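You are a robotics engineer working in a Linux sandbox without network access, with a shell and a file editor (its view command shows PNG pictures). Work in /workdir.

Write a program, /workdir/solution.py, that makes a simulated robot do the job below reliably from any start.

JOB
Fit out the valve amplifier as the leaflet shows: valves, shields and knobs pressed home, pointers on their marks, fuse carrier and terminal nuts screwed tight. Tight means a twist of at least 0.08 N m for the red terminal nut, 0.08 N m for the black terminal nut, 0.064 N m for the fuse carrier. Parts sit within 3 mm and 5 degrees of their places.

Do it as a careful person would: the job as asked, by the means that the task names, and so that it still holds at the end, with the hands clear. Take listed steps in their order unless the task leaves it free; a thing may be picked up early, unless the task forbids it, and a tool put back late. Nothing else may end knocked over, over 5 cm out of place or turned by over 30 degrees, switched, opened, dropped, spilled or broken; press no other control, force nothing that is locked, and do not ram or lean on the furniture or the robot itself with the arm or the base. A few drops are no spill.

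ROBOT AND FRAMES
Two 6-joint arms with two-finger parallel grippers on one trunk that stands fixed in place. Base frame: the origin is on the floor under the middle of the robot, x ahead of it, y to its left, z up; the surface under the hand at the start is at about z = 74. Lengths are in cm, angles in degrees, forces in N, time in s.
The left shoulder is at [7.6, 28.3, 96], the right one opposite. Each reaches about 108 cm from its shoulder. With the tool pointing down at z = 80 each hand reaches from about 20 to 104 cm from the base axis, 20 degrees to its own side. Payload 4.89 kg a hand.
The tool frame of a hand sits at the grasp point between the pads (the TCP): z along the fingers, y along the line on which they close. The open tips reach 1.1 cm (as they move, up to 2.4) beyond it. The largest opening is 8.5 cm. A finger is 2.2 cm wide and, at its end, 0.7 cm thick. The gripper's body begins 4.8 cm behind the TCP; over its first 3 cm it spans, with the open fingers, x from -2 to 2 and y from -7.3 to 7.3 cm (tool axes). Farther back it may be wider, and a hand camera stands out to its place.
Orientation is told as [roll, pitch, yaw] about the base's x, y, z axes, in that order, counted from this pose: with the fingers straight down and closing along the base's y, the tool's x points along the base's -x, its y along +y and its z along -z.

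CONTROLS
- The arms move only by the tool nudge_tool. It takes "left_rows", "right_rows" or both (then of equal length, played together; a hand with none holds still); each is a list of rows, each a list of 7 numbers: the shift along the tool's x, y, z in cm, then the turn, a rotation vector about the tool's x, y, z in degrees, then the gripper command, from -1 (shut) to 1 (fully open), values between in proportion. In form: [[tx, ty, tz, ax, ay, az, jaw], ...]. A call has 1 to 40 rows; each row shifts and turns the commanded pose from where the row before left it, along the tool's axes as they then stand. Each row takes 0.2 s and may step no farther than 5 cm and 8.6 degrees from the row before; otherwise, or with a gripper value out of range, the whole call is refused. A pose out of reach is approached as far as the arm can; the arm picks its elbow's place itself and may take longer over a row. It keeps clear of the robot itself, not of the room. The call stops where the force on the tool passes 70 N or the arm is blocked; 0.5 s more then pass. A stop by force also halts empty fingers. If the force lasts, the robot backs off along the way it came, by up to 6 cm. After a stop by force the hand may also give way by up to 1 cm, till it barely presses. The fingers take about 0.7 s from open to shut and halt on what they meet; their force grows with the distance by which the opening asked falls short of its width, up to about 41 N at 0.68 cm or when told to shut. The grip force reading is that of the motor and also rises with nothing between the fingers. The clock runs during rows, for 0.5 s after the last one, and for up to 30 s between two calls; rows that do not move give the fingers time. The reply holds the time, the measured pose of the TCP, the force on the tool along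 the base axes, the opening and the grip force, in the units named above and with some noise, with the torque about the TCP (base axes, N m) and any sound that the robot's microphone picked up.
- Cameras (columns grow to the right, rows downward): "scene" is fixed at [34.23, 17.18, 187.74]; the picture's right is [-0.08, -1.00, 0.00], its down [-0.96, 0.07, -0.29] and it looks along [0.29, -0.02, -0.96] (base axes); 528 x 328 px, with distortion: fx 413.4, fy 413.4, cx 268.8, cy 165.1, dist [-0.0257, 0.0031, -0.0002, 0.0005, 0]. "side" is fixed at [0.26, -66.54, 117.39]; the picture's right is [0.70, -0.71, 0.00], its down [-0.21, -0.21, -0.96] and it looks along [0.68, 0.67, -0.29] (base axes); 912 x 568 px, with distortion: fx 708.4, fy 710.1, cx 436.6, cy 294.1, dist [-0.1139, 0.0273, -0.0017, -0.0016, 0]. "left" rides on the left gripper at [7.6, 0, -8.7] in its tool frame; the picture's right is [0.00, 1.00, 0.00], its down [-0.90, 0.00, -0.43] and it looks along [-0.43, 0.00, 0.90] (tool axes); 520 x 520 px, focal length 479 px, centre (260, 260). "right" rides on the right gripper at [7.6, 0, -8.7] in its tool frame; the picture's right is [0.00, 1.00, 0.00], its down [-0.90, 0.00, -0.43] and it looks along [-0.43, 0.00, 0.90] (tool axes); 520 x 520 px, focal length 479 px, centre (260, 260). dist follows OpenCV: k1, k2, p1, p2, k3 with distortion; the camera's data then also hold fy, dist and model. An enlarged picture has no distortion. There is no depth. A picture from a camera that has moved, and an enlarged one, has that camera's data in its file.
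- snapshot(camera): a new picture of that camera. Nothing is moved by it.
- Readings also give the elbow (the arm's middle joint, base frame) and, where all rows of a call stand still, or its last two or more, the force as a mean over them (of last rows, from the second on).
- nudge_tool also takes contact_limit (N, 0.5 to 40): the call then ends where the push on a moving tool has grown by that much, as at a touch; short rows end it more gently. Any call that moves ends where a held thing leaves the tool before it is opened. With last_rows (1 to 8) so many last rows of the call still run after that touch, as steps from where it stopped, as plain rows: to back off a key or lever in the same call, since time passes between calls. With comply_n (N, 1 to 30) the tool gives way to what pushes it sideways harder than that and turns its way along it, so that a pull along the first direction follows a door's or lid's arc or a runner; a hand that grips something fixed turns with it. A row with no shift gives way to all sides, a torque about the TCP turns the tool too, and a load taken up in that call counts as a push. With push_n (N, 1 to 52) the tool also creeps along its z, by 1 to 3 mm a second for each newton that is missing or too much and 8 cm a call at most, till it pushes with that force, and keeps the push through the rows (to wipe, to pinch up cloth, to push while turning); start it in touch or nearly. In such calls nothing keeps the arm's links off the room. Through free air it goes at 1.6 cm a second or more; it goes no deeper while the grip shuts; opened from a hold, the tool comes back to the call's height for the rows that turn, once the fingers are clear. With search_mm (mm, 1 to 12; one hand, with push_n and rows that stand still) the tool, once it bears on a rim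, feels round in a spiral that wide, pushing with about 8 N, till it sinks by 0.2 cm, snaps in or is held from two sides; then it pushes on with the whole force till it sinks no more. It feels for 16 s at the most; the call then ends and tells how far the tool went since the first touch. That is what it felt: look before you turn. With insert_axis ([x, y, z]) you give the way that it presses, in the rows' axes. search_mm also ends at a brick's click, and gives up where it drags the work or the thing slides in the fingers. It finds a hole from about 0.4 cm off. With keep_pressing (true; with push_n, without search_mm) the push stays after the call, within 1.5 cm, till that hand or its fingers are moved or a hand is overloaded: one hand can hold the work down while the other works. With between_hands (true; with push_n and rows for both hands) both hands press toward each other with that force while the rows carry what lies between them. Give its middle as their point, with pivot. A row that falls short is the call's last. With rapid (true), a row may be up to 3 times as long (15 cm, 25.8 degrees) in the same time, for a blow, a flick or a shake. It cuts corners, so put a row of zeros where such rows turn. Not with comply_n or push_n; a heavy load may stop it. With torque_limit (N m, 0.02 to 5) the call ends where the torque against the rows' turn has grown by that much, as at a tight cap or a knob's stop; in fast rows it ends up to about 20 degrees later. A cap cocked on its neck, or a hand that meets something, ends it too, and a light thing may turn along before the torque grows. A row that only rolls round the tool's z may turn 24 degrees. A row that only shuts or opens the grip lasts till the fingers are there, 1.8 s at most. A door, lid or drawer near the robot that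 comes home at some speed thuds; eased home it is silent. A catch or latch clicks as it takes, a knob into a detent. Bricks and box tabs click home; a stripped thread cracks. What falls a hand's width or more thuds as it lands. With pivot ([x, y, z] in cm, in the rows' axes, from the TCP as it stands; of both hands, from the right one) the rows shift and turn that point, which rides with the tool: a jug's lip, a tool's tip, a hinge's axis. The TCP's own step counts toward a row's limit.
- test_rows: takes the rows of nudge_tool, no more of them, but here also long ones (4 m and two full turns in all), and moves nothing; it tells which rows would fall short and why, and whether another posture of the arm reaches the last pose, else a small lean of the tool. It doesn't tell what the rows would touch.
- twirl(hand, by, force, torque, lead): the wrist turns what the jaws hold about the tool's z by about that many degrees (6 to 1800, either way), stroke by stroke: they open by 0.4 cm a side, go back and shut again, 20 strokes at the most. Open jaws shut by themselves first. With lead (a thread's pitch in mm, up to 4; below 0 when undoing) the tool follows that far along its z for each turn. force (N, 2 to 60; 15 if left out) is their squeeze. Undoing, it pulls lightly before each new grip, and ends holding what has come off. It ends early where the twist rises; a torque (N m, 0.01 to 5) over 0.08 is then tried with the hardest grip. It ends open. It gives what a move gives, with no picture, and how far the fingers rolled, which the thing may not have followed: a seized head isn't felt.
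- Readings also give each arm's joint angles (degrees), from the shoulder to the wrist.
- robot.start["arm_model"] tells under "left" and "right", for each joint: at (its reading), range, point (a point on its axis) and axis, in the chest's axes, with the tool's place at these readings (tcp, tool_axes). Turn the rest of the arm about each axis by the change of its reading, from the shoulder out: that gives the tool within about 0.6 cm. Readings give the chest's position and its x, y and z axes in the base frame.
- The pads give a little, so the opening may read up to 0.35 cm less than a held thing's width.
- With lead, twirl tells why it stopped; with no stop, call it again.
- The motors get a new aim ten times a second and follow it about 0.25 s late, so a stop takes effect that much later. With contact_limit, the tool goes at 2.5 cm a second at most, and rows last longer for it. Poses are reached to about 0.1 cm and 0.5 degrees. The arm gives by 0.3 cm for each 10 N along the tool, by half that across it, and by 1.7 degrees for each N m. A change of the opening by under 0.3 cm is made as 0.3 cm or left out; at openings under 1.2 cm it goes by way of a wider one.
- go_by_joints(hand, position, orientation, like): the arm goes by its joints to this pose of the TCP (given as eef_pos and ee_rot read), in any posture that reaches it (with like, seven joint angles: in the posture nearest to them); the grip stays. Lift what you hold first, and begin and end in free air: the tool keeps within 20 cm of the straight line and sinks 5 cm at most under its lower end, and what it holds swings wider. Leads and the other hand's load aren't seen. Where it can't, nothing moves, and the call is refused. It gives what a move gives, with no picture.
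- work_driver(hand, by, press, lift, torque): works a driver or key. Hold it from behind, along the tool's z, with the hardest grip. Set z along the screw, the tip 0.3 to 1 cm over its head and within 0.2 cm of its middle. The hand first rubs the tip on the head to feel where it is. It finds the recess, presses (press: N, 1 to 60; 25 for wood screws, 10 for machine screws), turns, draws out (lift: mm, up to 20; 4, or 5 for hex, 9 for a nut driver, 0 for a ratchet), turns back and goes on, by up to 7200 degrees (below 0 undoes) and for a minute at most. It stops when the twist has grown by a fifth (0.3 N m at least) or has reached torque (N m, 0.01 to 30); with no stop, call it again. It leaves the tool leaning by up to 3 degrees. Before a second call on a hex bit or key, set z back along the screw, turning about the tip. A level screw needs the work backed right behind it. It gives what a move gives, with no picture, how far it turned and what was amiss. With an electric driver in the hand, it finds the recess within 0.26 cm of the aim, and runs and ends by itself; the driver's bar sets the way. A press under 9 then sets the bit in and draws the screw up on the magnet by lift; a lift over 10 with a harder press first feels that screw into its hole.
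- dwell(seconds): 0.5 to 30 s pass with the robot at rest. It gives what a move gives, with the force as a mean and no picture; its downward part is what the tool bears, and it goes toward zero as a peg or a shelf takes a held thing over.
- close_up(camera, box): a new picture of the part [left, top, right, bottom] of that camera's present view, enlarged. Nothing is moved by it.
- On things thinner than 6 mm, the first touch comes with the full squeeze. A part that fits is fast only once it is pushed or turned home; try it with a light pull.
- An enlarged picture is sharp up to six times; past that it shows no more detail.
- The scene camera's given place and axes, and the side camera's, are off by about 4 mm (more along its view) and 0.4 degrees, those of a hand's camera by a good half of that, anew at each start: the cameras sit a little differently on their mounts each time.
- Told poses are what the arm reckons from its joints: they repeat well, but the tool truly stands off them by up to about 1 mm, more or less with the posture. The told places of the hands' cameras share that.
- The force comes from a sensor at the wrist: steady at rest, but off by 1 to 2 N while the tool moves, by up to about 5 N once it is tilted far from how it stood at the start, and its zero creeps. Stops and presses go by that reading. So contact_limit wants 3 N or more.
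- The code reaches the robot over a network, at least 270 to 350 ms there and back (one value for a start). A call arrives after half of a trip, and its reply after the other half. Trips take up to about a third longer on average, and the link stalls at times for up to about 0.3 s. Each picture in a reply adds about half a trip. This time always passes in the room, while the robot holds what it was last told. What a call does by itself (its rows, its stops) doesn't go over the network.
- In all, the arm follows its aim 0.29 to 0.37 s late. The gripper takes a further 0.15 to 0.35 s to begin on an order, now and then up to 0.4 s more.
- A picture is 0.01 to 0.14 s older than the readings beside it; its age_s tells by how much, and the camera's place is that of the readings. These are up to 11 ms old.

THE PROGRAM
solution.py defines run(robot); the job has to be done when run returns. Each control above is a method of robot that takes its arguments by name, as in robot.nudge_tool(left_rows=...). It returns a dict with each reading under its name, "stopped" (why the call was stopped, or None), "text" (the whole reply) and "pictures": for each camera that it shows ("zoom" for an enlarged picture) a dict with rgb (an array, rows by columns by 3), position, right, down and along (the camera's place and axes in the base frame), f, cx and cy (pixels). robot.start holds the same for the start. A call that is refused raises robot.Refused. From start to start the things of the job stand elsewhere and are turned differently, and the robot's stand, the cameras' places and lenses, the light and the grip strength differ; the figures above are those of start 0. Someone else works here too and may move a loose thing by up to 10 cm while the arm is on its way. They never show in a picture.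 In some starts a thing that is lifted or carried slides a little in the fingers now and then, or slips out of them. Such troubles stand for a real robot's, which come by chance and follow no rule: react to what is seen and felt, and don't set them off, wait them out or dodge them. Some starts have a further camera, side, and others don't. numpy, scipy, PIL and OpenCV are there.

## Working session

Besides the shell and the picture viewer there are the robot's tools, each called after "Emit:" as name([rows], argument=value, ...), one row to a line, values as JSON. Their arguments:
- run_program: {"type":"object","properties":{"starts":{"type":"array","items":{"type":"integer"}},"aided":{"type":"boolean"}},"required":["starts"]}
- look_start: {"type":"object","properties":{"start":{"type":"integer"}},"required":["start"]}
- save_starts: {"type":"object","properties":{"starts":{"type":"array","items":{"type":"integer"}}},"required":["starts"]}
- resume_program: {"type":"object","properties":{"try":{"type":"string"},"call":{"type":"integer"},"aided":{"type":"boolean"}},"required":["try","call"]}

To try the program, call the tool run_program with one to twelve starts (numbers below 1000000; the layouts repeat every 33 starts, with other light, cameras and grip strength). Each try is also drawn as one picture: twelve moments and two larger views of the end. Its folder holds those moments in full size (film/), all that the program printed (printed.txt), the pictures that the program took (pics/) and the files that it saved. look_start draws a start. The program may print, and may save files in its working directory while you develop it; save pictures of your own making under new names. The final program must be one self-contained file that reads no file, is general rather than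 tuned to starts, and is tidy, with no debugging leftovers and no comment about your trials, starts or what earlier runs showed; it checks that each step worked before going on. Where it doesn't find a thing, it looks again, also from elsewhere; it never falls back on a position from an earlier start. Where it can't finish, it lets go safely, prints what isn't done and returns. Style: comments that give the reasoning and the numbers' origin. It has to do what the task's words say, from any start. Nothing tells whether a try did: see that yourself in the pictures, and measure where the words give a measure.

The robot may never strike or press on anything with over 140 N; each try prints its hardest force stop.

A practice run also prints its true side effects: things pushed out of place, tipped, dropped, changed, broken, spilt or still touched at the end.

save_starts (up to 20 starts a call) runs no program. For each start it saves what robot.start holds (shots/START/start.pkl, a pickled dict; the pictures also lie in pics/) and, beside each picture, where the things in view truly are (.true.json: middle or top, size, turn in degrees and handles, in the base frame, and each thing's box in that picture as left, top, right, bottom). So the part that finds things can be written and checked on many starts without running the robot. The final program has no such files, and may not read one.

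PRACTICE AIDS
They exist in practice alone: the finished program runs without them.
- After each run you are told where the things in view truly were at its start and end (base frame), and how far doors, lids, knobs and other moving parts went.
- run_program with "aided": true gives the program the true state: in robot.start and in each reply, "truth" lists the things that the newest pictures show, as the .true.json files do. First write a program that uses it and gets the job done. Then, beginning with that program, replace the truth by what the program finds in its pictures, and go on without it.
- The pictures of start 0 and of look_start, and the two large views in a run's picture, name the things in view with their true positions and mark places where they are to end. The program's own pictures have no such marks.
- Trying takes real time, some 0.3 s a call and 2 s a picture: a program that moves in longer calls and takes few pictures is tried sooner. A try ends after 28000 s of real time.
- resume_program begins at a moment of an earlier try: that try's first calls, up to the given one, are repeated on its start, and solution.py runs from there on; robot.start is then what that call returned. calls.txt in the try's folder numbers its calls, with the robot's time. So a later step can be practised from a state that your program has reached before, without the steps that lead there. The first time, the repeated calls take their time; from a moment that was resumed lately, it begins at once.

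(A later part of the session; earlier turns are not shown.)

```bash
cd /workdir; cat src/20_robot.py src/30_shapes.py src/40_bench.py
```

```text
# ----------------------------------------------------------------------------
# The robot's shape and kinematics
# ----------------------------------------------------------------------------

# Link lengths, read off robot.start["arm_model"] with all joints at zero. The
# right arm is the mirror image of the left.
SHOULDER = np.array([6.0, 42.0, 96.0])
UPPER_ARM, FOREARM, WRIST_SIDE, WRIST_LINK, WRIST_TO_TCP = 42.5, 39.2, 13.4, 10.0, 24.2
# The joints' ranges less a few degrees. The elbow stays bent and the fifth joint
# away from 0 and 180, where the arm is singular.
JOINT_LOW = np.array([-165, -90, 9, -60, 22, -171])
JOINT_HIGH = np.array([165, 107, 158, 267, 158, 171])

FULL_OPENING = 8.5
# The hand camera in the tool frame; its axes are right, down and along.
CAMERA = Pose(np.array([7.6, 0, -8.7]),
              np.array([[0, -0.9025, -0.4307], [1, 0, 0], [0, -0.4307, 0.9025]]))
PAD_HALF_WIDTH, PAD_LENGTH, PAD_THICKNESS = 1.1, 3.75, 0.7

Posture = namedtuple("Posture", "joints slack elbow wrist_1 wrist_2 across link")


def posture(hand, pose):
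    """Inverse kinematics, elbow up. `slack` is the angle left to the nearest
    joint limit: below zero the pose is out of reach."""
    mirror = np.array([1, SIDE[hand], 1])
    x, z = pose.R[..., 0] * mirror, pose.R[..., 2] * mirror
    wrist_2 = pose.p * mirror - WRIST_TO_TCP * z - SHOULDER
    rho = np.maximum(length(wrist_2[..., :2]), WRIST_SIDE + 1e-6)
    swing = bearing(wrist_2) + np.degrees(np.arcsin(WRIST_SIDE / rho))
    out, across = heading(swing), heading(swing + 90)
    link = unit(np.cross(z, across))
    wrist_1 = wrist_2 - WRIST_LINK * link
    r, h = dot(wrist_1, out), wrist_1[..., 2]
    cosine = (r * r + h * h - UPPER_ARM ** 2 - FOREARM ** 2) / (2 * UPPER_ARM * FOREARM)
    bend = np.arccos(np.clip(cosine, -1, 1))
    lift = np.arctan2(r, h) - np.arctan2(FOREARM * np.sin(bend),
                                         UPPER_ARM + FOREARM * np.cos(bend))
    joints = np.degrees(np.stack([
        -np.radians(swing), lift, bend,
        lift + bend - np.arctan2(-link[..., 2], dot(link, out)),
        np.arccos(np.clip(-dot(z, across), -1, 1)),
        np.arctan2(dot(x, np.cross(z, link)), -dot(x, link))], -1))
    slack = np.minimum(joints - JOINT_LOW, JOINT_HIGH - joints).min(-1)
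    elbow = UPPER_ARM * (np.sin(lift)[..., None] * out + np.cos(lift)[..., None] * UP)
    return Posture(joints, slack, *[(a + SHOULDER) * mirror for a in (elbow, wrist_1, wrist_2)],
                   across * mirror, link * mirror)


def tool_pose(hand, joints):
    """Forward kinematics, the inverse of `posture`."""
    mirror = np.array([1, SIDE[hand], 1])
    out, across = heading(-joints[..., 0]), heading(90 - joints[..., 0])
    _, lift, bend, q4, q5, q6 = np.radians(np.moveaxis(joints, -1, 0))[..., None]
    link = np.cos(lift + bend - q4) * out - np.sin(lift + bend - q4) * UP
    z = np.sin(q5) * np.cross(across, link) - np.cos(q5) * across
    x = np.sin(q6) * np.cross(z, link) - np.cos(q6) * link
    p = SHOULDER - WRIST_SIDE * across + WRIST_LINK * link + WRIST_TO_TCP * z
    for reach, lean in ((UPPER_ARM, lift), (FOREARM, lift + bend)):
        p = p + reach * (np.sin(lean) * out + np.cos(lean) * UP)
    x, z = x * mirror, z * mirror
    return Pose(p * mirror, np.stack([x, np.cross(z, x), z], -1))


def arm_spheres(hand, pose):
    """Spheres round the elbow, forearm and wrist housings: centres and radii."""
    a = posture(hand, pose)
    forearm_end = a.wrist_1 + (WRIST_SIDE - 0.7) * a.across
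    centres = [a.elbow + k * (forearm_end - a.elbow) for k in np.linspace(0, 1, 6)]
    centres += [a.wrist_1 + 5 * a.across, a.wrist_1, a.wrist_1 - 2 * a.link, a.wrist_2,
                a.wrist_2 - 2 * pose.R[..., 2]]
    return np.stack(centres, -2), np.array([7.5, 5.5, 5, 5, 5, 5.5, 5, 5, 5, 5, 5])


def tip_reach(opening):
    """How far the tips reach beyond the TCP: the fingers swing on 5.7 cm links,
    from 1.1 cm when open to 2.4 cm when nearly shut."""
    sideways = 3.72 - (FULL_OPENING - opening) / 2
    return np.sqrt(5.7 ** 2 - sideways ** 2) - 3.24


def hand_spheres(opening):
    """Spheres that fill the hand, in the tool frame: centres and radii. The
    sizes are the data sheet's, and the rest is taken from a side view."""
    y, tip = opening / 2, tip_reach(opening)
    finger = [(x, y + t, tip, 0) for x in (-1.05, 1.05) for t in (0, PAD_THICKNESS)]
    finger += [(x, y + 0.35, tip - d, 0.35) for x in (-0.75, 0, 0.75) for d in (0.35, 1.1)]
    finger += [(x, y + 0.35, tip - d, 0.35) for x in (-0.75, 0.75) for d in (1.9, 2.7, 3.4)]
    finger += [(x, y + 0.95, tip - d, 0.38) for x in (-0.55, 0.55) for d in (0.95, 2, 3)]
    for x in (-0.9, 0.9):
        finger += [(x, y + 0.9, tip - 4.5, 0.85), (x, y + 2.0, tip - 4.9, 0.8),
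                   (x, y / 2 + 4.0, tip - 6.9, 1.0), (x, y / 4 + 5.3, tip - 9.2, 1.1),
                   (x, y / 2 + 1.1, tip - 6.8, 0.9)]
    body = [(x, side, -6.0, 1.2) for x in (-0.8, 0.8) for side in (-1.2, 1.2)]
    body += [(0, side, -8.3, 2.3) for side in (-2, 2)]
    body += [(2.6 * np.cos(a), 2.6 * np.sin(a), -11.4, 1.3) for a in np.arange(8) * np.pi / 4]
    body += [(0, 0, z, 4.0) for z in (-14, -17, -20)]
    body += [(5.3, 0, -11.4, 1.1), (8.1, -0.4, -9.9, 1.75), (8.1, 0.4, -9.9, 1.75)]
    spheres = np.array(finger + [(x, -side, z, r) for x, side, z, r in finger] + body)
    return spheres[:, :3], spheres[:, 3]


def finger_solids(tool, opening):
    """The fingers as boxes, to tell what they hide from the hand's camera."""
    y, tip = opening / 2, tip_reach(opening)
    solids = []
    for side in (-1, 1):
        for half, near, far, zs in ((1.15, 0.0, 0.75, (tip - 4.0, tip + 0.05)),
                                    (1.05, 0.6, 1.45, (tip - 4.0, tip - 0.5)),
                                    (2.0, -0.1, 3.5, (-9.0, tip - 3.9))):
            solids.append(box(tool, (-half, half), sorted((side * (y + near), side * (y + far))), zs))
    return solids




def rod(start, end, radius):
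    frame = Pose(start, axes_about(unit(end - start)))
    return cylinder(frame, 0, 0, radius, (0, length(end - start)))


def arm_solids(hand, pose, opening):
    """One arm and its hand, as obstacles to the other arm and to its view."""
    a = posture(hand, pose)
    forearm_end = a.wrist_1 + WRIST_SIDE * a.across
    z = pose.R[:, 2]
    return [rod(SHOULDER * [1, SIDE[hand], 1], a.elbow, 9.0),
            rod(a.elbow - 7 * unit(forearm_end - a.elbow), forearm_end, 6.5),
            rod(forearm_end + 5 * a.across, a.wrist_1 - 5 * a.across, 5.5),
            rod(a.wrist_1 - 6 * a.link, a.wrist_2 + 5 * a.link, 5.0),
            rod(a.wrist_2 - 6 * z, pose.p - 9.5 * z, 4.5),
            box(pose, (-2, 2), (-7, 7), (-9.5, -4.8)),
            box(pose, (2, 10), (-2.2, 2.2), (-12.5, -8))] + finger_solids(pose, opening)
# ----------------------------------------------------------------------------
# What the things look like
# ----------------------------------------------------------------------------

# All parts and their seats are bodies of revolution, described along s, the
# height above their foot. The sizes are measured in enlarged pictures.
Section = namedtuple("Section", "s0 s1 r0 r1 material")
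TINTS = ["grey", "dark", "dim", "steel", "red", "brown", "wood", "strange"]


class Shape:
    """A stack of sections, and the circles (s, r) that show as edges on it.
    Through a valve's glass show its dim anode and the mirror inside its dome."""

    def __init__(self, name, sections, circles, within=()):
        self.name = name
        self.sections = [Section(*a) for a in sections]
        pieces = self.sections + [Section(*a) for a in within]
        self.opaque = [a for a in pieces if a.material not in ("glass", "dome", "pins")]
        self.length = self.sections[-1].s1
        self.radius = max(max(a.r0, a.r1) for a in self.sections)
        # Edge samples, about 0.45 cm apart: s, r, and the angle round the axis
        # (circles) or the slope and the side (flanks).
        self.circle_points = np.array([
            (s, r, a) for s, r in circles
            for a in np.linspace(-np.pi, np.pi, 4 * max(3, round(3.5 * r)), endpoint=False)])
        self.flank_points = np.array([
            (s0 + k * (s1 - s0), r0 + k * (r1 - r0), (r1 - r0) / (s1 - s0), side)
            for s0, s1, r0, r1, material in pieces if material not in ("pins", "dome", "dim")
            for k in middles(max(2, round((s1 - s0) / 0.45))) for side in (-1, 1)])
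        # Points well inside, and the tint that any picture should have there.
        inside = [(0.8 * r0 * heading(90.0 * k + 360 * share) + (s0 + share * (s1 - s0)) * UP,
                   TINTS.index(material)) for s0, s1, r0, _, material in pieces if material in TINTS
                  for share in middles(max(2, round((s1 - s0) / 0.7))) for k in range(4)]
        self.inside, self.inside_tints = (np.array([a[k] for a in inside]) for k in (0, 1))

    def radius_at(self, s):
        for s0, s1, r0, r1, _ in self.sections:
            if s <= s1:
                break
        return r0 + (r1 - r0) * np.clip((s - s0) / (s1 - s0), 0, 1)

    def edges(self, foot, axis, eye):
        """Points on the edges as seen from the eye, their tangents, and which
        of them the shape does not hide itself. Takes stacks of feet and axes."""
        frame = Pose(foot, axes_about(axis, eye - foot))
        away = np.maximum(dot(eye - foot, frame.R[..., 0]), 1e-3)[..., None]
        above = dot(eye - foot, axis)[..., None]

        s, r, a = self.circle_points.T
        circles = (r * np.cos(a), r * np.sin(a), s, -np.sin(a), np.cos(a), 0, True)
        # A flank is where the surface's tangent plane passes through the eye.
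        s, r, slope, side = self.flank_points.T
        grazing = (r + slope * (above - s)) / away
        cos = np.clip(grazing, -1, 1)
        sin = side * np.sqrt(1 - cos * cos)
        flanks = (r * cos, r * sin, s, slope * cos, slope * sin, 1, np.abs(grazing) < 1)
        size = foot.shape[:-1] + (len(self.circle_points),)
        x, y, z, tx, ty, tz, seen = (
            np.concatenate([np.broadcast_to(a, size), np.broadcast_to(b, cos.shape)], -1)
            for a, b in zip(circles, flanks))

        dx, dz = away - x, above - z
        dz = np.where(np.abs(dz) < 1e-6, 1e-6, dz)
        for s0, s1, r0, r1, _ in self.opaque:
            a, b = (s0 + 0.01 - z) / dz, (s1 - 0.01 - z) / dz
            enter, leave = np.maximum(np.minimum(a, b), 0), np.maximum(a, b)
            t = np.clip((y * y - x * dx) / (dx * dx + y * y), enter, leave)
            radius = r0 + (r1 - r0) * np.clip((z + t * dz - s0) / (s1 - s0), 0, 1)
            inside = np.hypot(x + t * dx, y - t * y) < radius - 0.02
            seen = seen & ~(inside & (leave > enter))
        back = np.swapaxes(frame.R, -1, -2)
        return place(frame, np.stack([x, y, z], -1)), np.stack([tx, ty, tz], -1) @ back, seen


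def middles(count):
    return (np.arange(count) + 0.5) / count


POWER_SOCKET = Shape("socket", [(0, 1.2, 1.77, 1.77, "white")], [(1.2, 1.77), (1.2, 0.98)])
SMALL_SOCKET = Shape("socket", [(0, 0.9, 1.19, 1.19, "white")], [(0.9, 1.19), (0.9, 0.56)])
FUSE_HOLDER = Shape("holder", [(0, 2.2, 0.88, 0.88, "dark")], [(0, 0.88), (2.2, 0.88), (2.2, 0.29)])
POST = Shape("post", [(0, 0.75, 0.97, 0.97, "dark"), (0.75, 2.2, 0.2, 0.2, "steel")],
             [(0, 0.97), (0.75, 0.97), (2.2, 0.2)])
SHAFT = Shape("shaft", [(0, 0.3, 0.5, 0.5, "steel"), (0.3, 1.35, 0.3, 0.3, "steel"),
                        (1.35, 1.6, 0.3, 0.08, "steel")], [(1.6, 0.08)])

POWER_VALVE = Shape(
    "power valve",
    [(0, 1.1, 0.95, 0.95, "pins"), (1.1, 3.35, 1.63, 1.63, "dark"), (3.35, 8.6, 1.45, 1.45, "glass"),
     (8.6, 9.3, 1.45, 1.05, "dome"), (9.3, 9.7, 1.05, 0.3, "dome")],
    [(1.1, 1.63), (3.35, 1.63), (3.98, 1.16), (7.62, 1.16), (8.6, 1.34)],
    [(4.1, 7.5, 0.55, 0.55, "dim"), (8.6, 9.2, 1.34, 0.98, "mirror")])
RECTIFIER = Shape(
    "rectifier valve",
    [(0, 1.1, 0.95, 0.95, "pins"), (1.1, 3.35, 1.63, 1.63, "brown"), (3.35, 6.97, 1.44, 2.09, "glass"),
     (6.97, 8.93, 2.09, 1.5, "glass"), (8.93, 9.9, 1.5, 1.5, "glass"), (9.9, 10.9, 1.5, 0.6, "dome")],
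    [(1.1, 1.63), (3.35, 1.63), (3.98, 1.2), (8.52, 1.2), (9.79, 1.39)],
    [(4.1, 8.4, 0.55, 0.55, "dim"), (9.8, 10.4, 1.39, 0.92, "mirror")])
SMALL_VALVE = Shape(
    "small valve",
    [(0, 0.7, 0.55, 0.55, "pins"), (0.7, 4.5, 1.05, 1.05, "glass"), (4.5, 5.4, 1.05, 0.4, "dome")],
    [(1.0, 1.04), (1.39, 0.85), (4.3, 0.88), (5.4, 0.36)],
    [(1.5, 4.0, 0.45, 0.45, "dim"), (4.5, 5.4, 0.9, 0.36, "mirror")])
SHIELD = Shape("valve shield", [(0, 6.2, 1.385, 1.385, "steel")],
               [(0, 1.385), (0, 1.245), (6.2, 1.385), (6.2, 0.58)])
KNOB = Shape("pointer knob", [(0, 1.8, 1.235, 1.235, "dark")], [(0, 1.235), (1.77, 1.195)])
RED_NUT, BLACK_NUT = (
    Shape(name + " terminal nut", [(0, 0.4, 0.7, 0.7, material), (0.4, 1.5, 0.98, 0.98, material)],
          [(0, 0.7), (0, 0.33), (0.4, 0.98), (1.5, 0.98), (1.5, 0.33)])
    for name, material in (("red", "red"), ("black", "dark")))
FUSE_CARRIER = Shape("fuse carrier", [(0, 2.0, 0.265, 0.265, "steel"), (2.0, 3.4, 0.885, 0.885, "grey")],
                     [(0, 0.265), (2.0, 0.885), (3.4, 0.85)])


@dataclass(eq=False)
class Part:
    """A part and its pose: at its foot, z along it, and x along a knob's pointer."""
    shape: Shape
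    pose: Pose
    seat: object = None  # once it is fitted

    @property
    def axis(self):
        return self.pose.R[:, 2]

    @property
    def middle(self):
        return self.pose.p + self.axis * self.shape.length / 2

    def flipped(self):
        return replace(self, pose=Pose(self.pose.p + self.axis * self.shape.length, self.pose.R * [1, -1, -1]))

    def solids(self):
        """Cylinders; a cone is cut into slices that differ by 1.5 mm at most."""
        solids = []
        for s0, s1, r0, r1, _ in self.shape.sections:
            cuts = np.linspace(0, 1, 2 + min(int(abs(r1 - r0) / 0.15), int((s1 - s0) / 0.6)))
            solids += [cylinder(self.pose, 0, 0, r0 + (a + b) / 2 * (r1 - r0),
                                (s0 + a * (s1 - s0), s0 + b * (s1 - s0))) for a, b in zip(cuts, cuts[1:])]
        return solids

    def spheres(self):
        """Small spheres that line its surface."""
        centres = [(min(r0, r1) - 0.25) * heading(a) + s * UP for s0, s1, r0, r1, _ in self.shape.sections
                   for s in np.linspace(s0 + 0.2, s1 - 0.2, 2 + int((s1 - s0) / 1.5))
                   for a in middles(6) * 360]
        return place(self.pose, np.array(centres)), np.full(len(centres), 0.25)
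# ----------------------------------------------------------------------------
# The bench
# ----------------------------------------------------------------------------

# The table, the board with its racks and the chassis keep their places towards
# each other. They are given in the bench frame: its origin is on the table under
# the middle of the chassis, and x runs from the front of the chassis to its rear.
# The sizes are measured in the hand cameras' pictures.
TABLE_HEIGHT = 74.0
MAT, DECK = 0.8, 6.0
TABLE = ((-48, 36), (-61.5, 61.5), (-5, 0))
BOARD = ((-20.5, 12.5), (-41, 41), (0, MAT))
GREEN_MAT = ((-20, 12), (-40.5, 40.5), (0, MAT + 0.01))
RACKS = [((3.5, 8.5), (20, 40), (MAT, 2.2)), ((3.5, 8.5), (-35, -22), (MAT, 2.2)),
         ((-5.8, -2.2), (23.5, 36), (MAT, 3.0)), ((-5.8, -2.2), (-27.5, -22.5), (MAT, 3.0))]
# The holes in the racks: x, y, the height of the rim, and the radius.
RACK_HOLES = np.array([(6, y, 2.2, 1.07) for y in (23, 30, 37, -25, -32)]
                      + [(-4, 33.5, 3.0, 0.65), (-4, -25, 3.0, 0.65), (-4, 25.5, 3.0, 0.35)])
CHASSIS = ((-10, 10), (-17, 17), (MAT, DECK))
CREAM_DECK = ((-9.8, 9.8), (-15.5, 15.5), (MAT, DECK + 0.01))
TRANSFORMERS = [((3.3, 9.3), (-1.4, 6), (DECK, 12.2)), ((3.3, 9.3), (7.5, 15), (DECK, 12.2))]

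# The seats on the chassis: what each is and where it stands.
Seat = namedtuple("Seat", "name shape x y")
RED_POST = Seat("red post", POST, 6.8, -7.0)
BLACK_POST = Seat("black post", POST, 6.8, -13.0)
HOLDER = Seat("fuse holder", FUSE_HOLDER, -6.8, 14.2)
SHAFTS = [Seat(name + " shaft", SHAFT, -6.6, y)
          for name, y in (("volume", -13.2), ("treble", -7.8), ("bass", -2.4))]
PREAMPS = [Seat(name + " preamp socket", SMALL_SOCKET, -6.8, y)
           for name, y in (("left", 8.8), ("right", 3.4))]
RECTIFIER_SOCKET = Seat("rectifier socket", POWER_SOCKET, -0.8, 13.0)
POWERS = [Seat(f"power socket {k + 1}", POWER_SOCKET, -0.8, y)
          for k, y in enumerate((6.2, 0.2, -5.8, -11.8))]
SEATS = [RED_POST, BLACK_POST, HOLDER, RECTIFIER_SOCKET] + SHAFTS + PREAMPS + POWERS

# The leaflet is a card stand behind the chassis, whose place varies. Its frame is
# at the middle of the front foot; the printed face leans back over a base sheet.
LEAFLET_HALF_WIDTH, LEAFLET_DEPTH, LEAFLET_SLANT, LEAFLET_LEAN = 20.8, 17.5, 30.5, 27.0

# The robot's shoulder beam and column, in the base frame.
TRUNK = box(Pose(np.zeros(3), np.eye(3)), (-20, 14), (-50, 50), (0, 100))


def within(xy, extent, margin=0.0):
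    (x0, x1), (y0, y1), _ = extent
    x, y = xy[..., 0], xy[..., 1]
    return (x > x0 - margin) & (x < x1 + margin) & (y > y0 - margin) & (y < y1 + margin)


def ground_height(xy):
    """The height of what a thing would rest on, in the bench frame."""
    height = np.zeros(xy.shape[:-1])
    for extent in [BOARD, *RACKS, CHASSIS, *TRANSFORMERS]:
        height = np.where(within(xy, extent), extent[2][1], height)
    return height


def level_frame(x, y, z, yaw):
    p = np.stack(np.broadcast_arrays(x, y, z), -1).astype(float)
    return Pose(p, turn(np.asarray(yaw, float)[..., None] * UP))


def leaflet_face(frame):
    """The frame of the printed face: z runs up along it."""
    return Pose(frame.p, frame.R @ turn(LEAFLET_LEAN * Y))


class Bench:
    """Where the fixed things stand, and what is known of the loose ones."""

    def __init__(self, frame):
        self.frame = frame
        self.leaflet = None
        self.cloths = []
        self.parts = []

    def at(self, x, y, z):
        return self.frame.p + np.stack(np.broadcast_arrays(x, y, z), -1) @ self.frame.R.T

    def local(self, points):
        return (points - self.frame.p) @ self.frame.R

    def foot_of(self, seat):
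        return self.at(seat.x, seat.y, DECK)

    def furniture(self):
        solids = [box(self.frame, *extent, material) for material, extents in (
            ("wood", [TABLE, BOARD, *RACKS]), ("mat", [GREEN_MAT]), (None, [CHASSIS, *TRANSFORMERS]),
            ("deck", [CREAM_DECK])) for extent in extents]
        if self.leaflet is None:
            # Not measured yet: allow for wherever it may stand behind the chassis.
            foot, half_width = Pose(self.at(12.5, 0, 0), self.frame.R), LEAFLET_HALF_WIDTH + 8
        else:
            foot, half_width = self.leaflet, LEAFLET_HALF_WIDTH + 0.3
        width = (-half_width, half_width)
        return solids + [box(leaflet_face(foot), (-0.3, 3), width, (-1, LEAFLET_SLANT + 0.5)),
                         box(foot, (0, LEAFLET_DEPTH + 0.5), width, (0, 0.2))]

    def obstacles(self, but=()):
        """Everything solid on the bench, but for some seats and parts."""
        solids = self.furniture() + [TRUNK]
        for seat in SEATS:
            if seat not in but:
                solids += [cylinder(self.frame, seat.x, seat.y, a.r0, (DECK + a.s0, DECK + a.s1))
                           for a in seat.shape.sections]
        for part in self.parts:
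            if part not in but:
                solids += part.solids()
        return solids
```

```bash
cd /workdir; cat src/50_views.py src/55_colours.py src/60_finding.py
```

```text
# ----------------------------------------------------------------------------
# Pictures
# ----------------------------------------------------------------------------

RANDOM = np.random.default_rng(0)
GROUNDS = [None, "wood", "mat", "deck"]
IDENTITY = Pose(np.zeros(3), np.eye(3))


class View:
    """A picture and its camera. Colours are kept as logarithms, so that light,
    shade and the camera's colour cast only add to them."""

    def __init__(self, picture, source, mount=IDENTITY):
        self.source, self.blockers = source, []
        self.f = picture["f"]
        self.centre = np.array([picture["cx"], picture["cy"]]) - 0.5
        rgb = np.asarray(picture["rgb"], np.float32)
        if "dist" in picture:
            lens = np.array([[self.f, 0, self.centre[0]], [0, picture["fy"], self.centre[1]], [0, 0, 1]])
            ideal = lens.copy()
            ideal[1, 1] = self.f
            rgb = cv2.undistort(rgb, lens, np.array(picture["dist"], float), None, ideal)
        self.size = np.array(rgb.shape[1::-1])
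        # The offset keeps the grain of near-black pixels from counting as contrast.
        self.colour = np.log(cv2.GaussianBlur(rgb, (0, 0), 0.9) + 10)
        axes = np.array([picture["right"], picture["down"], picture["along"]], float).T
        self.told = Pose(np.array(picture["position"], float), Rotation.from_matrix(axes).as_matrix())
        self.camera = compose(self.told, mount)
        # For a hand's camera: where the tool was when the picture was taken.
        self.tool = compose(self.told, inverse(CAMERA))

    def project(self, points):
        """Pixels, and depths along the camera's axis."""
        q = (points - self.camera.p) @ self.camera.R
        depth = np.maximum(q[..., 2], 0.1)
        return self.centre + q[..., :2] * (self.f / depth)[..., None], depth

    def frames(self, pixels, margin=2):
        return (np.abs(pixels - (self.size - 1) / 2) < (self.size - 1) / 2 - margin).all(-1)

    def expect(self, solids):
        """Works out, for every other pixel, how far off the first of these solids
        (or of the robot's own parts) is, and what it is made of."""
        u, v = np.meshgrid(*(np.arange(0, a, 2) for a in self.size))
        rays = np.dstack([(np.dstack([u, v]) - self.centre) / self.f, np.ones(u.shape)]) @ self.camera.R.T
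        self.depth = np.full(u.shape, np.inf)
        self.ground = np.zeros(u.shape, int)
        for solid in self.blockers + solids:
            pixels, depth = self.project(solid.corners())
            if depth.max() > 0.1:
                (u0, v0), (u1, v1) = np.clip([pixels.min(0) / 2, pixels.max(0) / 2 + 2], 0, 999).astype(int)
                part = np.s_[v0:v1, u0:u1] if depth.min() > 0.1 else np.s_[:, :]
                entry = solid.entry(self.camera.p, rays[part])
                self.ground[part][entry < self.depth[part]] = GROUNDS.index(solid.material)
                self.depth[part] = np.minimum(self.depth[part], entry)

    def shows(self, points):
        """Which points are in the picture and not behind what is expected there."""
        pixels, depth = self.project(points)
        u, v = np.moveaxis(np.clip(pixels / 2 + 0.5, 0, self.size // 2 - 1).astype(int), -1, 0)
        return self.frames(pixels) & (depth < self.depth[v, u] + 0.6)

    def across(self, pixels, tangents):
        """The unit normals, in the picture, of edges with these tangents."""
        t = tangents @ self.camera.R
        along = t[..., :2] - (pixels - self.centre) * (t[..., 2:] / self.f)
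        return unit(np.stack([along[..., 1], -along[..., 0]], -1))


def sample(image, pixels):
    """The image at these pixels, interpolated."""
    count, width = pixels[..., 0].size, 1024
    flat = np.zeros((count + width - count % width, 2), np.float32)
    flat[:count] = pixels.reshape(-1, 2)
    values = cv2.remap(image, flat.reshape(-1, width, 2), None, cv2.INTER_LINEAR,
                       borderMode=cv2.BORDER_REPLICATE)
    return values.reshape(len(flat), -1)[:count].reshape(pixels.shape[:-1] + image.shape[2:])


def climb(score, guesses, spread, rounds=6, tries=40):
    """Improves each guess by random steps that shrink; gives guesses and scores."""
    rows = np.arange(len(guesses))
    for k in range(rounds):
        steps = RANDOM.standard_normal((len(guesses), tries, guesses.shape[1]))
        steps[:, 0] = 0
        trials = guesses[:, None] + steps * np.array(spread) * 0.7 ** k
        scores = score(trials.reshape(-1, guesses.shape[1])).reshape(-1, tries)
        guesses, best = trials[rows, scores.argmax(1)], scores.max(1)
    return guesses, best


def grid(*ranges):
    return np.array(list(itertools.product(*ranges)), float)


def crispness(view, points, tangents, width):
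    """For each point, from 0 to 1: is there an edge within `width` cm of it?"""
    pixels, depth = view.project(points)
    step = view.across(pixels, tangents) * np.maximum(width * view.f / depth, 1.2)[..., None]
    contrast = length(sample(view.colour, pixels + step) - sample(view.colour, pixels - step))
    return contrast / (contrast + 0.2)


Edges = namedtuple("Edges", "points normals offsets strengths pixel")


def find_edges(view, points, tangents, reach):
    """Looks up to `reach` cm to either side of each expected edge for the real
    one. Gives for each the direction in which it looked, how far along that the
    edge lies, its contrast (0 where there is none) and the size of a pixel."""
    pixels, depth = view.project(points)
    normals = view.across(pixels, tangents)
    pixel = depth / view.f
    span = max(reach / np.median(pixel), 2.5)
    steps = np.arange(-np.ceil(span) - 2, np.ceil(span) + 2.1)
    line = pixels[:, None] + steps[:, None] * normals[:, None]
    # Two lines side by side: their mean has less grain, and their difference
    # tells an edge that runs the wrong way.
    aside = 1.2 * np.stack([normals[:, 1], -normals[:, 0]], -1)[:, None]
    one, other = sample(view.colour, line + aside), sample(view.colour, line - aside)
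    both = one + other
    contrast = length(both[:, 2:] - both[:, :-2]) / 4
    askew = length(one - other)[:, 1:-1] / 2.4
    before, here, after = contrast[:, :-2], contrast[:, 1:-1], contrast[:, 2:]
    is_edge = (here > before) & (here >= after) & (askew[:, 1:-1] < 0.7 * here)
    steps = steps[2:-2]
    merit = is_edge * np.sqrt(here) * np.exp(-0.7 * (steps / span) ** 2)
    best = np.arange(len(points)), merit.argmax(1)
    before, here, after = before[best], here[best], after[best]
    offsets = steps[best[1]] + 0.5 * (after - before) / np.maximum(2 * here - before - after, 1e-6)
    found = is_edge[best] & view.frames(pixels, 4)
    ahead = -dot(normals, pixels - view.centre)[:, None] / view.f
    return Edges(points, np.hstack([normals, ahead]) @ view.camera.R.T,
                 np.where(found, offsets * pixel, 0), np.where(found, here, 0), pixel)


def support(found, tolerance=0.045):
    """The share of the expected edges that are there: clear, and within about a
    pixel plus the tolerance."""
    if not found:
        return 0.0
    offsets, strengths, pixel = (np.concatenate([e[k] for e in found]) for k in (2, 3, 4))
    return float(np.mean(strengths / (strengths + 0.03) * np.exp(-offsets ** 2 / (pixel ** 2 + tolerance ** 2) / 2)))


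def slopes(edges, about):
    """How each edge moves with a shift (cm) and a turn (radians) about a point."""
    return np.hstack([edges.normals, np.cross(edges.points - about, edges.normals)])


def moved(pose, twist, about):
    R = turn(np.degrees(twist[3:]))
    return Pose(about + R @ (pose.p - about) + twist[:3], R @ pose.R)


def robust_step(jacobian, edges, tolerance, drift, leeway):
    """The change of the unknowns that brings the model's edges onto the found
    ones. Edges that stay more than `tolerance` off hardly count. The unknowns
    have drifted so far from what was expected, and have this much leeway."""
    offsets, strengths, pixel = (np.concatenate([e[k] for e in edges]) for k in (2, 3, 4))
    # A clear edge is good to about a pixel, since neighbouring samples err alike.
    trust = (strengths / (strengths + 0.03)) ** 2 / (pixel ** 2 + 0.02 ** 2)
    prior = 1 / np.asarray(leeway, float) ** 2
    step = np.zeros(len(prior))
    for scale in (2.0, 1.4, 1.0, 1.0):
        left = (offsets - jacobian @ step) / (scale * np.maximum(tolerance, pixel))
        weighted = jacobian.T * (trust / (1 + left ** 2) ** 2)
        step = np.linalg.solve(weighted @ jacobian + np.diag(prior), weighted @ offsets - prior * drift)
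    return step
# ----------------------------------------------------------------------------
# Colours
# ----------------------------------------------------------------------------

# Brightness, warmth (red over blue) and greenness, all as logarithms, measured in
# the hand cameras' pictures with their cast taken out. Shade only lowers the first.
GROUND_HUES = np.array([(0, 0, 0), (0, 0.44, 0.03), (-0.57, -0.02, 0.17), (0.08, 0.19, 0)])
# Warmth and greenness of each material, and how far each scatters.
CHROMAS = {"wood": (0.44, 0.03, 0.08, 0.035), "mat": (-0.02, 0.17, 0.06, 0.04),
           "mat's edge": (0.21, 0.1, 0.09, 0.035), "deck": (0.19, 0, 0.05, 0.025),
           "grey": (0.03, -0.035, 0.1, 0.04), "red": (1.06, -0.46, 0.25, 0.1),
           "brown": (0.72, -0.18, 0.17, 0.06)}


def hues(view):
    r, g, b = np.moveaxis(cv2.GaussianBlur(view.colour, (0, 0), 0.8)[::2, ::2], -1, 0)
    return np.dstack([(r + g + b) / 3, r - b, g - (r + b) / 2])


def colour_cast(views):
    """What one camera and the light add to all hues, from the bench's known colours."""
    return np.median(np.vstack([(hues(view) - GROUND_HUES[view.ground])[view.ground > 0][::7]
                                for view in views]), 0)


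def classify(view, cast):
    """Gives the view its tints: how much each pixel looks like each of TINTS. A last
    channel tells where that means anything, which is in front of a known ground."""
    light, warmth, greenness = np.moveaxis(hues(view) - cast, -1, 0)
    odds = {name: np.exp(-((warmth - w) / dw) ** 2 / 2 - ((greenness - g) / dg) ** 2 / 2)
            for name, (w, g, dw, dg) in CHROMAS.items()}
    odds["deck"] *= view.ground == GROUNDS.index("deck")
    odds["strange"] = np.full(light.shape, np.exp(-4.5 ** 2 / 2))
    total = sum(odds.values())
    tints = {name: a / total for name, a in odds.items()}
    tints["dark"] = tints["grey"] * np.clip(0.7 - (light + 0.3) / 0.6, 0.3, 1)
    tints["steel"] = tints["grey"] * np.clip((light + 0.9) / 0.5, 0.1, 1)
    # Glass mirrors what is round it, so an anode may be no more than darker than the ground.
    darker = np.clip((GROUND_HUES[view.ground, 0] - light - 0.25) / 0.4, 0, 0.8)
    tints["dim"] = np.maximum(tints["dark"], darker * (1 - tints["strange"]))
    known = view.ground > 0
    view.tints = np.dstack([tints[name] * known for name in TINTS] + [known]).astype(np.float32)


def tints_at(views, points):
    """The mean tints at these points over the views that show them; the last
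    channel is the number of those views."""
    total = np.zeros(points.shape[:-1] + (len(TINTS) + 1,))
    for view in views:
        shown = view.shows(points)
        if shown.any():
            total[shown] += sample(view.tints, view.project(points[shown])[0] / 2)
    total[..., :-1] /= total[..., -1:] + 0.1
    return total
# ----------------------------------------------------------------------------
# Finding the bench
# ----------------------------------------------------------------------------

def find_board(views):
    """The bench frame to about a centimetre, from the green mat's outline: the
    mat is green but for the chassis and racks, and the table round it is not.
    Gives the frame and a score from 0 to 1."""
    xy = grid(np.arange(-25, 18, 2.1), np.arange(-46, 47, 2.7))
    marks = np.column_stack([xy, ground_height(xy)])
    green = within(xy, GREEN_MAT) & (marks[:, 2] == MAT)
    weights = np.where(green, 1 / green.sum(), -1 / (~green).sum())
    greenness = []
    for view in views:
        r, g, b = np.moveaxis(view.colour, -1, 0)
        greenness.append(np.clip((np.minimum(g - r, g - b) + 0.03) / 0.12, 0, 1))

    def score(guesses):
        x, y, yaw = guesses.T
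        points = place(level_frame(x, y, TABLE_HEIGHT, yaw), marks)
        seen = []
        for view, image in zip(views, greenness):
            pixels = view.project(points)[0]
            seen.append(sample(image, pixels) * view.frames(pixels))
        return np.max(seen, 0) @ weights

    guesses = grid(np.arange(50, 106, 5), np.arange(-40, 41, 5), np.arange(-36, 37, 12))
    guesses = guesses[np.argsort(-score(guesses))[:6]]
    guesses, scores = climb(score, guesses, (2.5, 2.5, 5), rounds=9)
    x, y, yaw = guesses[scores.argmax()]
    return level_frame(x, y, TABLE_HEIGHT, yaw), scores.max()


def find_sockets(bench, views):
    """Corrects the bench frame to a few millimetres by the sockets' dark holes in
    their white rings. Gives the mean contrast between the two."""
    sockets = POWERS + PREAMPS
    circle = heading(middles(8) * 360)
    marks = np.array([[a.x, a.y, DECK + a.shape.length] + share * a.shape.radius * circle
                      for share in (0.25, 0.78) for a in sockets]).reshape(-1, 3)
    for view in views:
        view.expect(bench.furniture())
    shown = [view.shows(place(bench.frame, marks)).reshape(2, -1).all(0) for view in views]

    def score(guesses):
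        x, y, yaw = guesses.T
        points = place(level_frame(x, y, TABLE_HEIGHT, yaw), marks)
        total = 0
        for view, seen in zip(views, shown):
            hole, ring = np.split(sample(view.colour[..., 1], view.project(points)[0]), 2, -1)
            total = total + np.clip(ring - hole, -0.5, 0.7) @ seen
        return total / max(np.sum(shown), 40)

    steps = np.arange(-2.8, 2.9, 0.4)
    guesses = [*bench.frame.p[:2], bearing(bench.frame.R[:, 0])] + grid(steps, steps, (-2, 0, 2))
    guesses, scores = climb(score, guesses[np.argsort(-score(guesses))[:2]], (0.3, 0.3, 1))
    x, y, yaw = guesses[scores.argmax()]
    bench.frame = level_frame(x, y, TABLE_HEIGHT, yaw)
    return scores.max()


def straight_edge(start, end, spacing):
    """Points along a line, and their tangents."""
    start, end = np.array(start, float), np.array(end, float)
    shares = middles(max(3, round(length(end - start) / spacing)))[:, None]
    return start + shares * (end - start), np.tile(unit(end - start), (len(shares), 1))


def board_lines():
    """The outlines of the mat and of the racks' tops, in the bench frame."""
    lines = []
    for (x0, x1), (y0, y1), (_, z) in [GREEN_MAT, *RACKS]:
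        corners = [(x0, y0, z), (x1, y0, z), (x1, y1, z), (x0, y1, z)]
        lines += [straight_edge(corners[k - 1], corners[k], 1.5) for k in range(4)]
    return map(np.concatenate, zip(*lines))


def bench_outlines(bench, view, seats, with_board=False):
    """The edges of these seats that the view should show: points and tangents."""
    outlines = [seat.shape.edges(bench.foot_of(seat), bench.frame.R[:, 2], view.camera.p)
                for seat in seats]
    if with_board:
        points, tangents = board_lines()
        outlines.append((place(bench.frame, points), tangents @ bench.frame.R.T, points[:, 2] > 0))
    points, tangents, seen = map(np.concatenate, zip(*outlines))
    seen &= view.shows(points)
    return points[seen], tangents[seen]


def coarse_shift(view, points, tangents, reach):
    """The shift of the camera across its view that lays the edges best on the picture's."""
    steps = np.linspace(-reach, reach, 15)
    shifts = grid(steps, steps, [0]) @ view.camera.R.T
    return shifts[crispness(view, points - shifts[:, None], tangents, reach / 8).sum(-1).argmax()]


def calibrate(bench, views):
    """Fits the bench frame and the mounts of the hands' cameras together to the
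    bench's edges. Seen from several sides they can't stand in for each other.
    Gives the mounts."""
    # The leeways are the data sheet's: the bench, each mount, each posture's own error.
    leeway = [2, 2, 0.3, 1e-4, 1e-4, 0.05] + 2 * ([0.2] * 3 + [0.004] * 3) + [0.05] * 3 * len(views)
    drift = np.zeros(len(leeway))
    for k, view in enumerate(views):
        view.expect(bench.furniture())
        points, tangents = bench_outlines(bench, view, SEATS)
        if len(points) > 100:
            drift[18 + 3 * k:21 + 3 * k] = coarse_shift(view, points, tangents, 1.1)
    # The board's edges run in close pairs, so they join in only once the fit is near.
    for reach, with_board in ((0.25, False), (0.3, False), (0.25, False), (0.25, True),
                              (0.15, True), (0.1, True), (0.1, True)):
        mounts = {hand: moved(IDENTITY, drift[6 * k + 6:6 * k + 12], np.zeros(3))
                  for k, hand in enumerate(HANDS)}
        found, jacobian = [], []
        for k, view in enumerate(views):
            own, mount = slice(18 + 3 * k, 21 + 3 * k), 6 + 6 * HANDS.index(view.source)
            view.camera = shifted(compose(view.told, mounts[view.source]), drift[own])
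            points, tangents = bench_outlines(bench, view, SEATS, with_board)
            if len(points) > (10 if with_board else 100):
                found.append(find_edges(view, points, tangents, reach))
                block = np.zeros((len(points), len(leeway)))
                block[:, :6] = slopes(found[-1], bench.frame.p)
                block[:, mount:mount + 6] = -slopes(found[-1], view.camera.p) @ np.kron(np.eye(2), view.camera.R)
                block[:, own] = -found[-1].normals
                jacobian.append(block)
        if not found:
            raise Trouble("the chassis is in none of the hands' pictures")
        step = robust_step(np.vstack(jacobian), found, 0.5 * reach, drift, leeway)
        bench.frame = moved(bench.frame, step[:6], bench.frame.p)
        drift += step
    return mounts, support(found)


def find_leaflet(bench, views):
    """The leaflet's frame, from its base sheet's outline: bare wood shows just outside
    it in some view, and in none just inside. The views must expect no leaflet."""
    def outline(grow):
        w = LEAFLET_HALF_WIDTH + grow
        corners = [(LEAFLET_DEPTH - 4, w, 0), (-grow, w, 0), (-grow, -w, 0), (LEAFLET_DEPTH - 4, -w, 0)]
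        return np.vstack([a + middles(10)[:, None] * np.subtract(b, a) for a, b in zip(corners, corners[1:])])

    marks = np.array([outline(grow) for grow in (0.3, 1.2, -0.3, -1.2)]).reshape(-1, 3)
    cells = grid(np.arange(8, 34, 0.25), np.arange(-36, 36, 0.25), [0])
    wood = np.max([tints_at([view], bench.at(*cells.T))[:, TINTS.index("wood")] for view in views], 0)
    wood = wood.reshape(104, -1).astype(np.float32)

    def score(guesses):
        x, y, yaw = guesses.T
        points = place(level_frame(x, y, 0, yaw), marks)
        outside, inside = np.split(sample(wood, (points - cells[0])[..., 1::-1] / 0.25), 2, -1)
        return (outside - inside).mean(-1)

    guesses = grid(np.arange(12, 20), np.arange(-9, 10), np.arange(-9, 10, 3))
    guesses, scores = climb(score, guesses[np.argsort(-score(guesses))[:3]], (0.5, 0.5, 1.5))
    x, y, yaw = guesses[scores.argmax()]
    return compose(bench.frame, level_frame(x, y, 0, yaw)), scores.max()


def find_cloths(bench, views):
    """Heaps of whatever else lies on the table: the space that has a strange colour
    in all views, and slopes no more steeply than a crumpled cloth does."""
    ranges = [np.arange(*TABLE[0]), np.arange(*TABLE[1]), np.arange(0.5, 18)]
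    cells = grid(*ranges).reshape(*map(len, ranges), 3)
    low = tints_at(views, bench.at(*np.moveaxis(cells[:, :, 1], -1, 0)))[..., TINTS.index("strange")]
    patches, count = ndimage.label(ndimage.binary_opening(low > 0.5, np.ones((2, 2))))
    heaps = []
    for k in range(1, count + 1):
        patch = ndimage.binary_fill_holes(patches == k)
        if patch.sum() > 20:
            filled = patch[..., None] & (ranges[2] < 1.5 + 1.6 * ndimage.distance_transform_edt(patch)[..., None])
            tints = tints_at(views, bench.at(*cells[filled].T))
            filled[filled] = (tints[:, TINTS.index("strange")] > 0.5) | (tints[:, -1] < 0.5)
            near = ndimage.find_objects(ndimage.binary_dilation(patch, iterations=8).astype(int))[0]
            heaps.append(Heap(bench.frame, cells[near][0, 0, 0], filled[near]))
    return heaps
```

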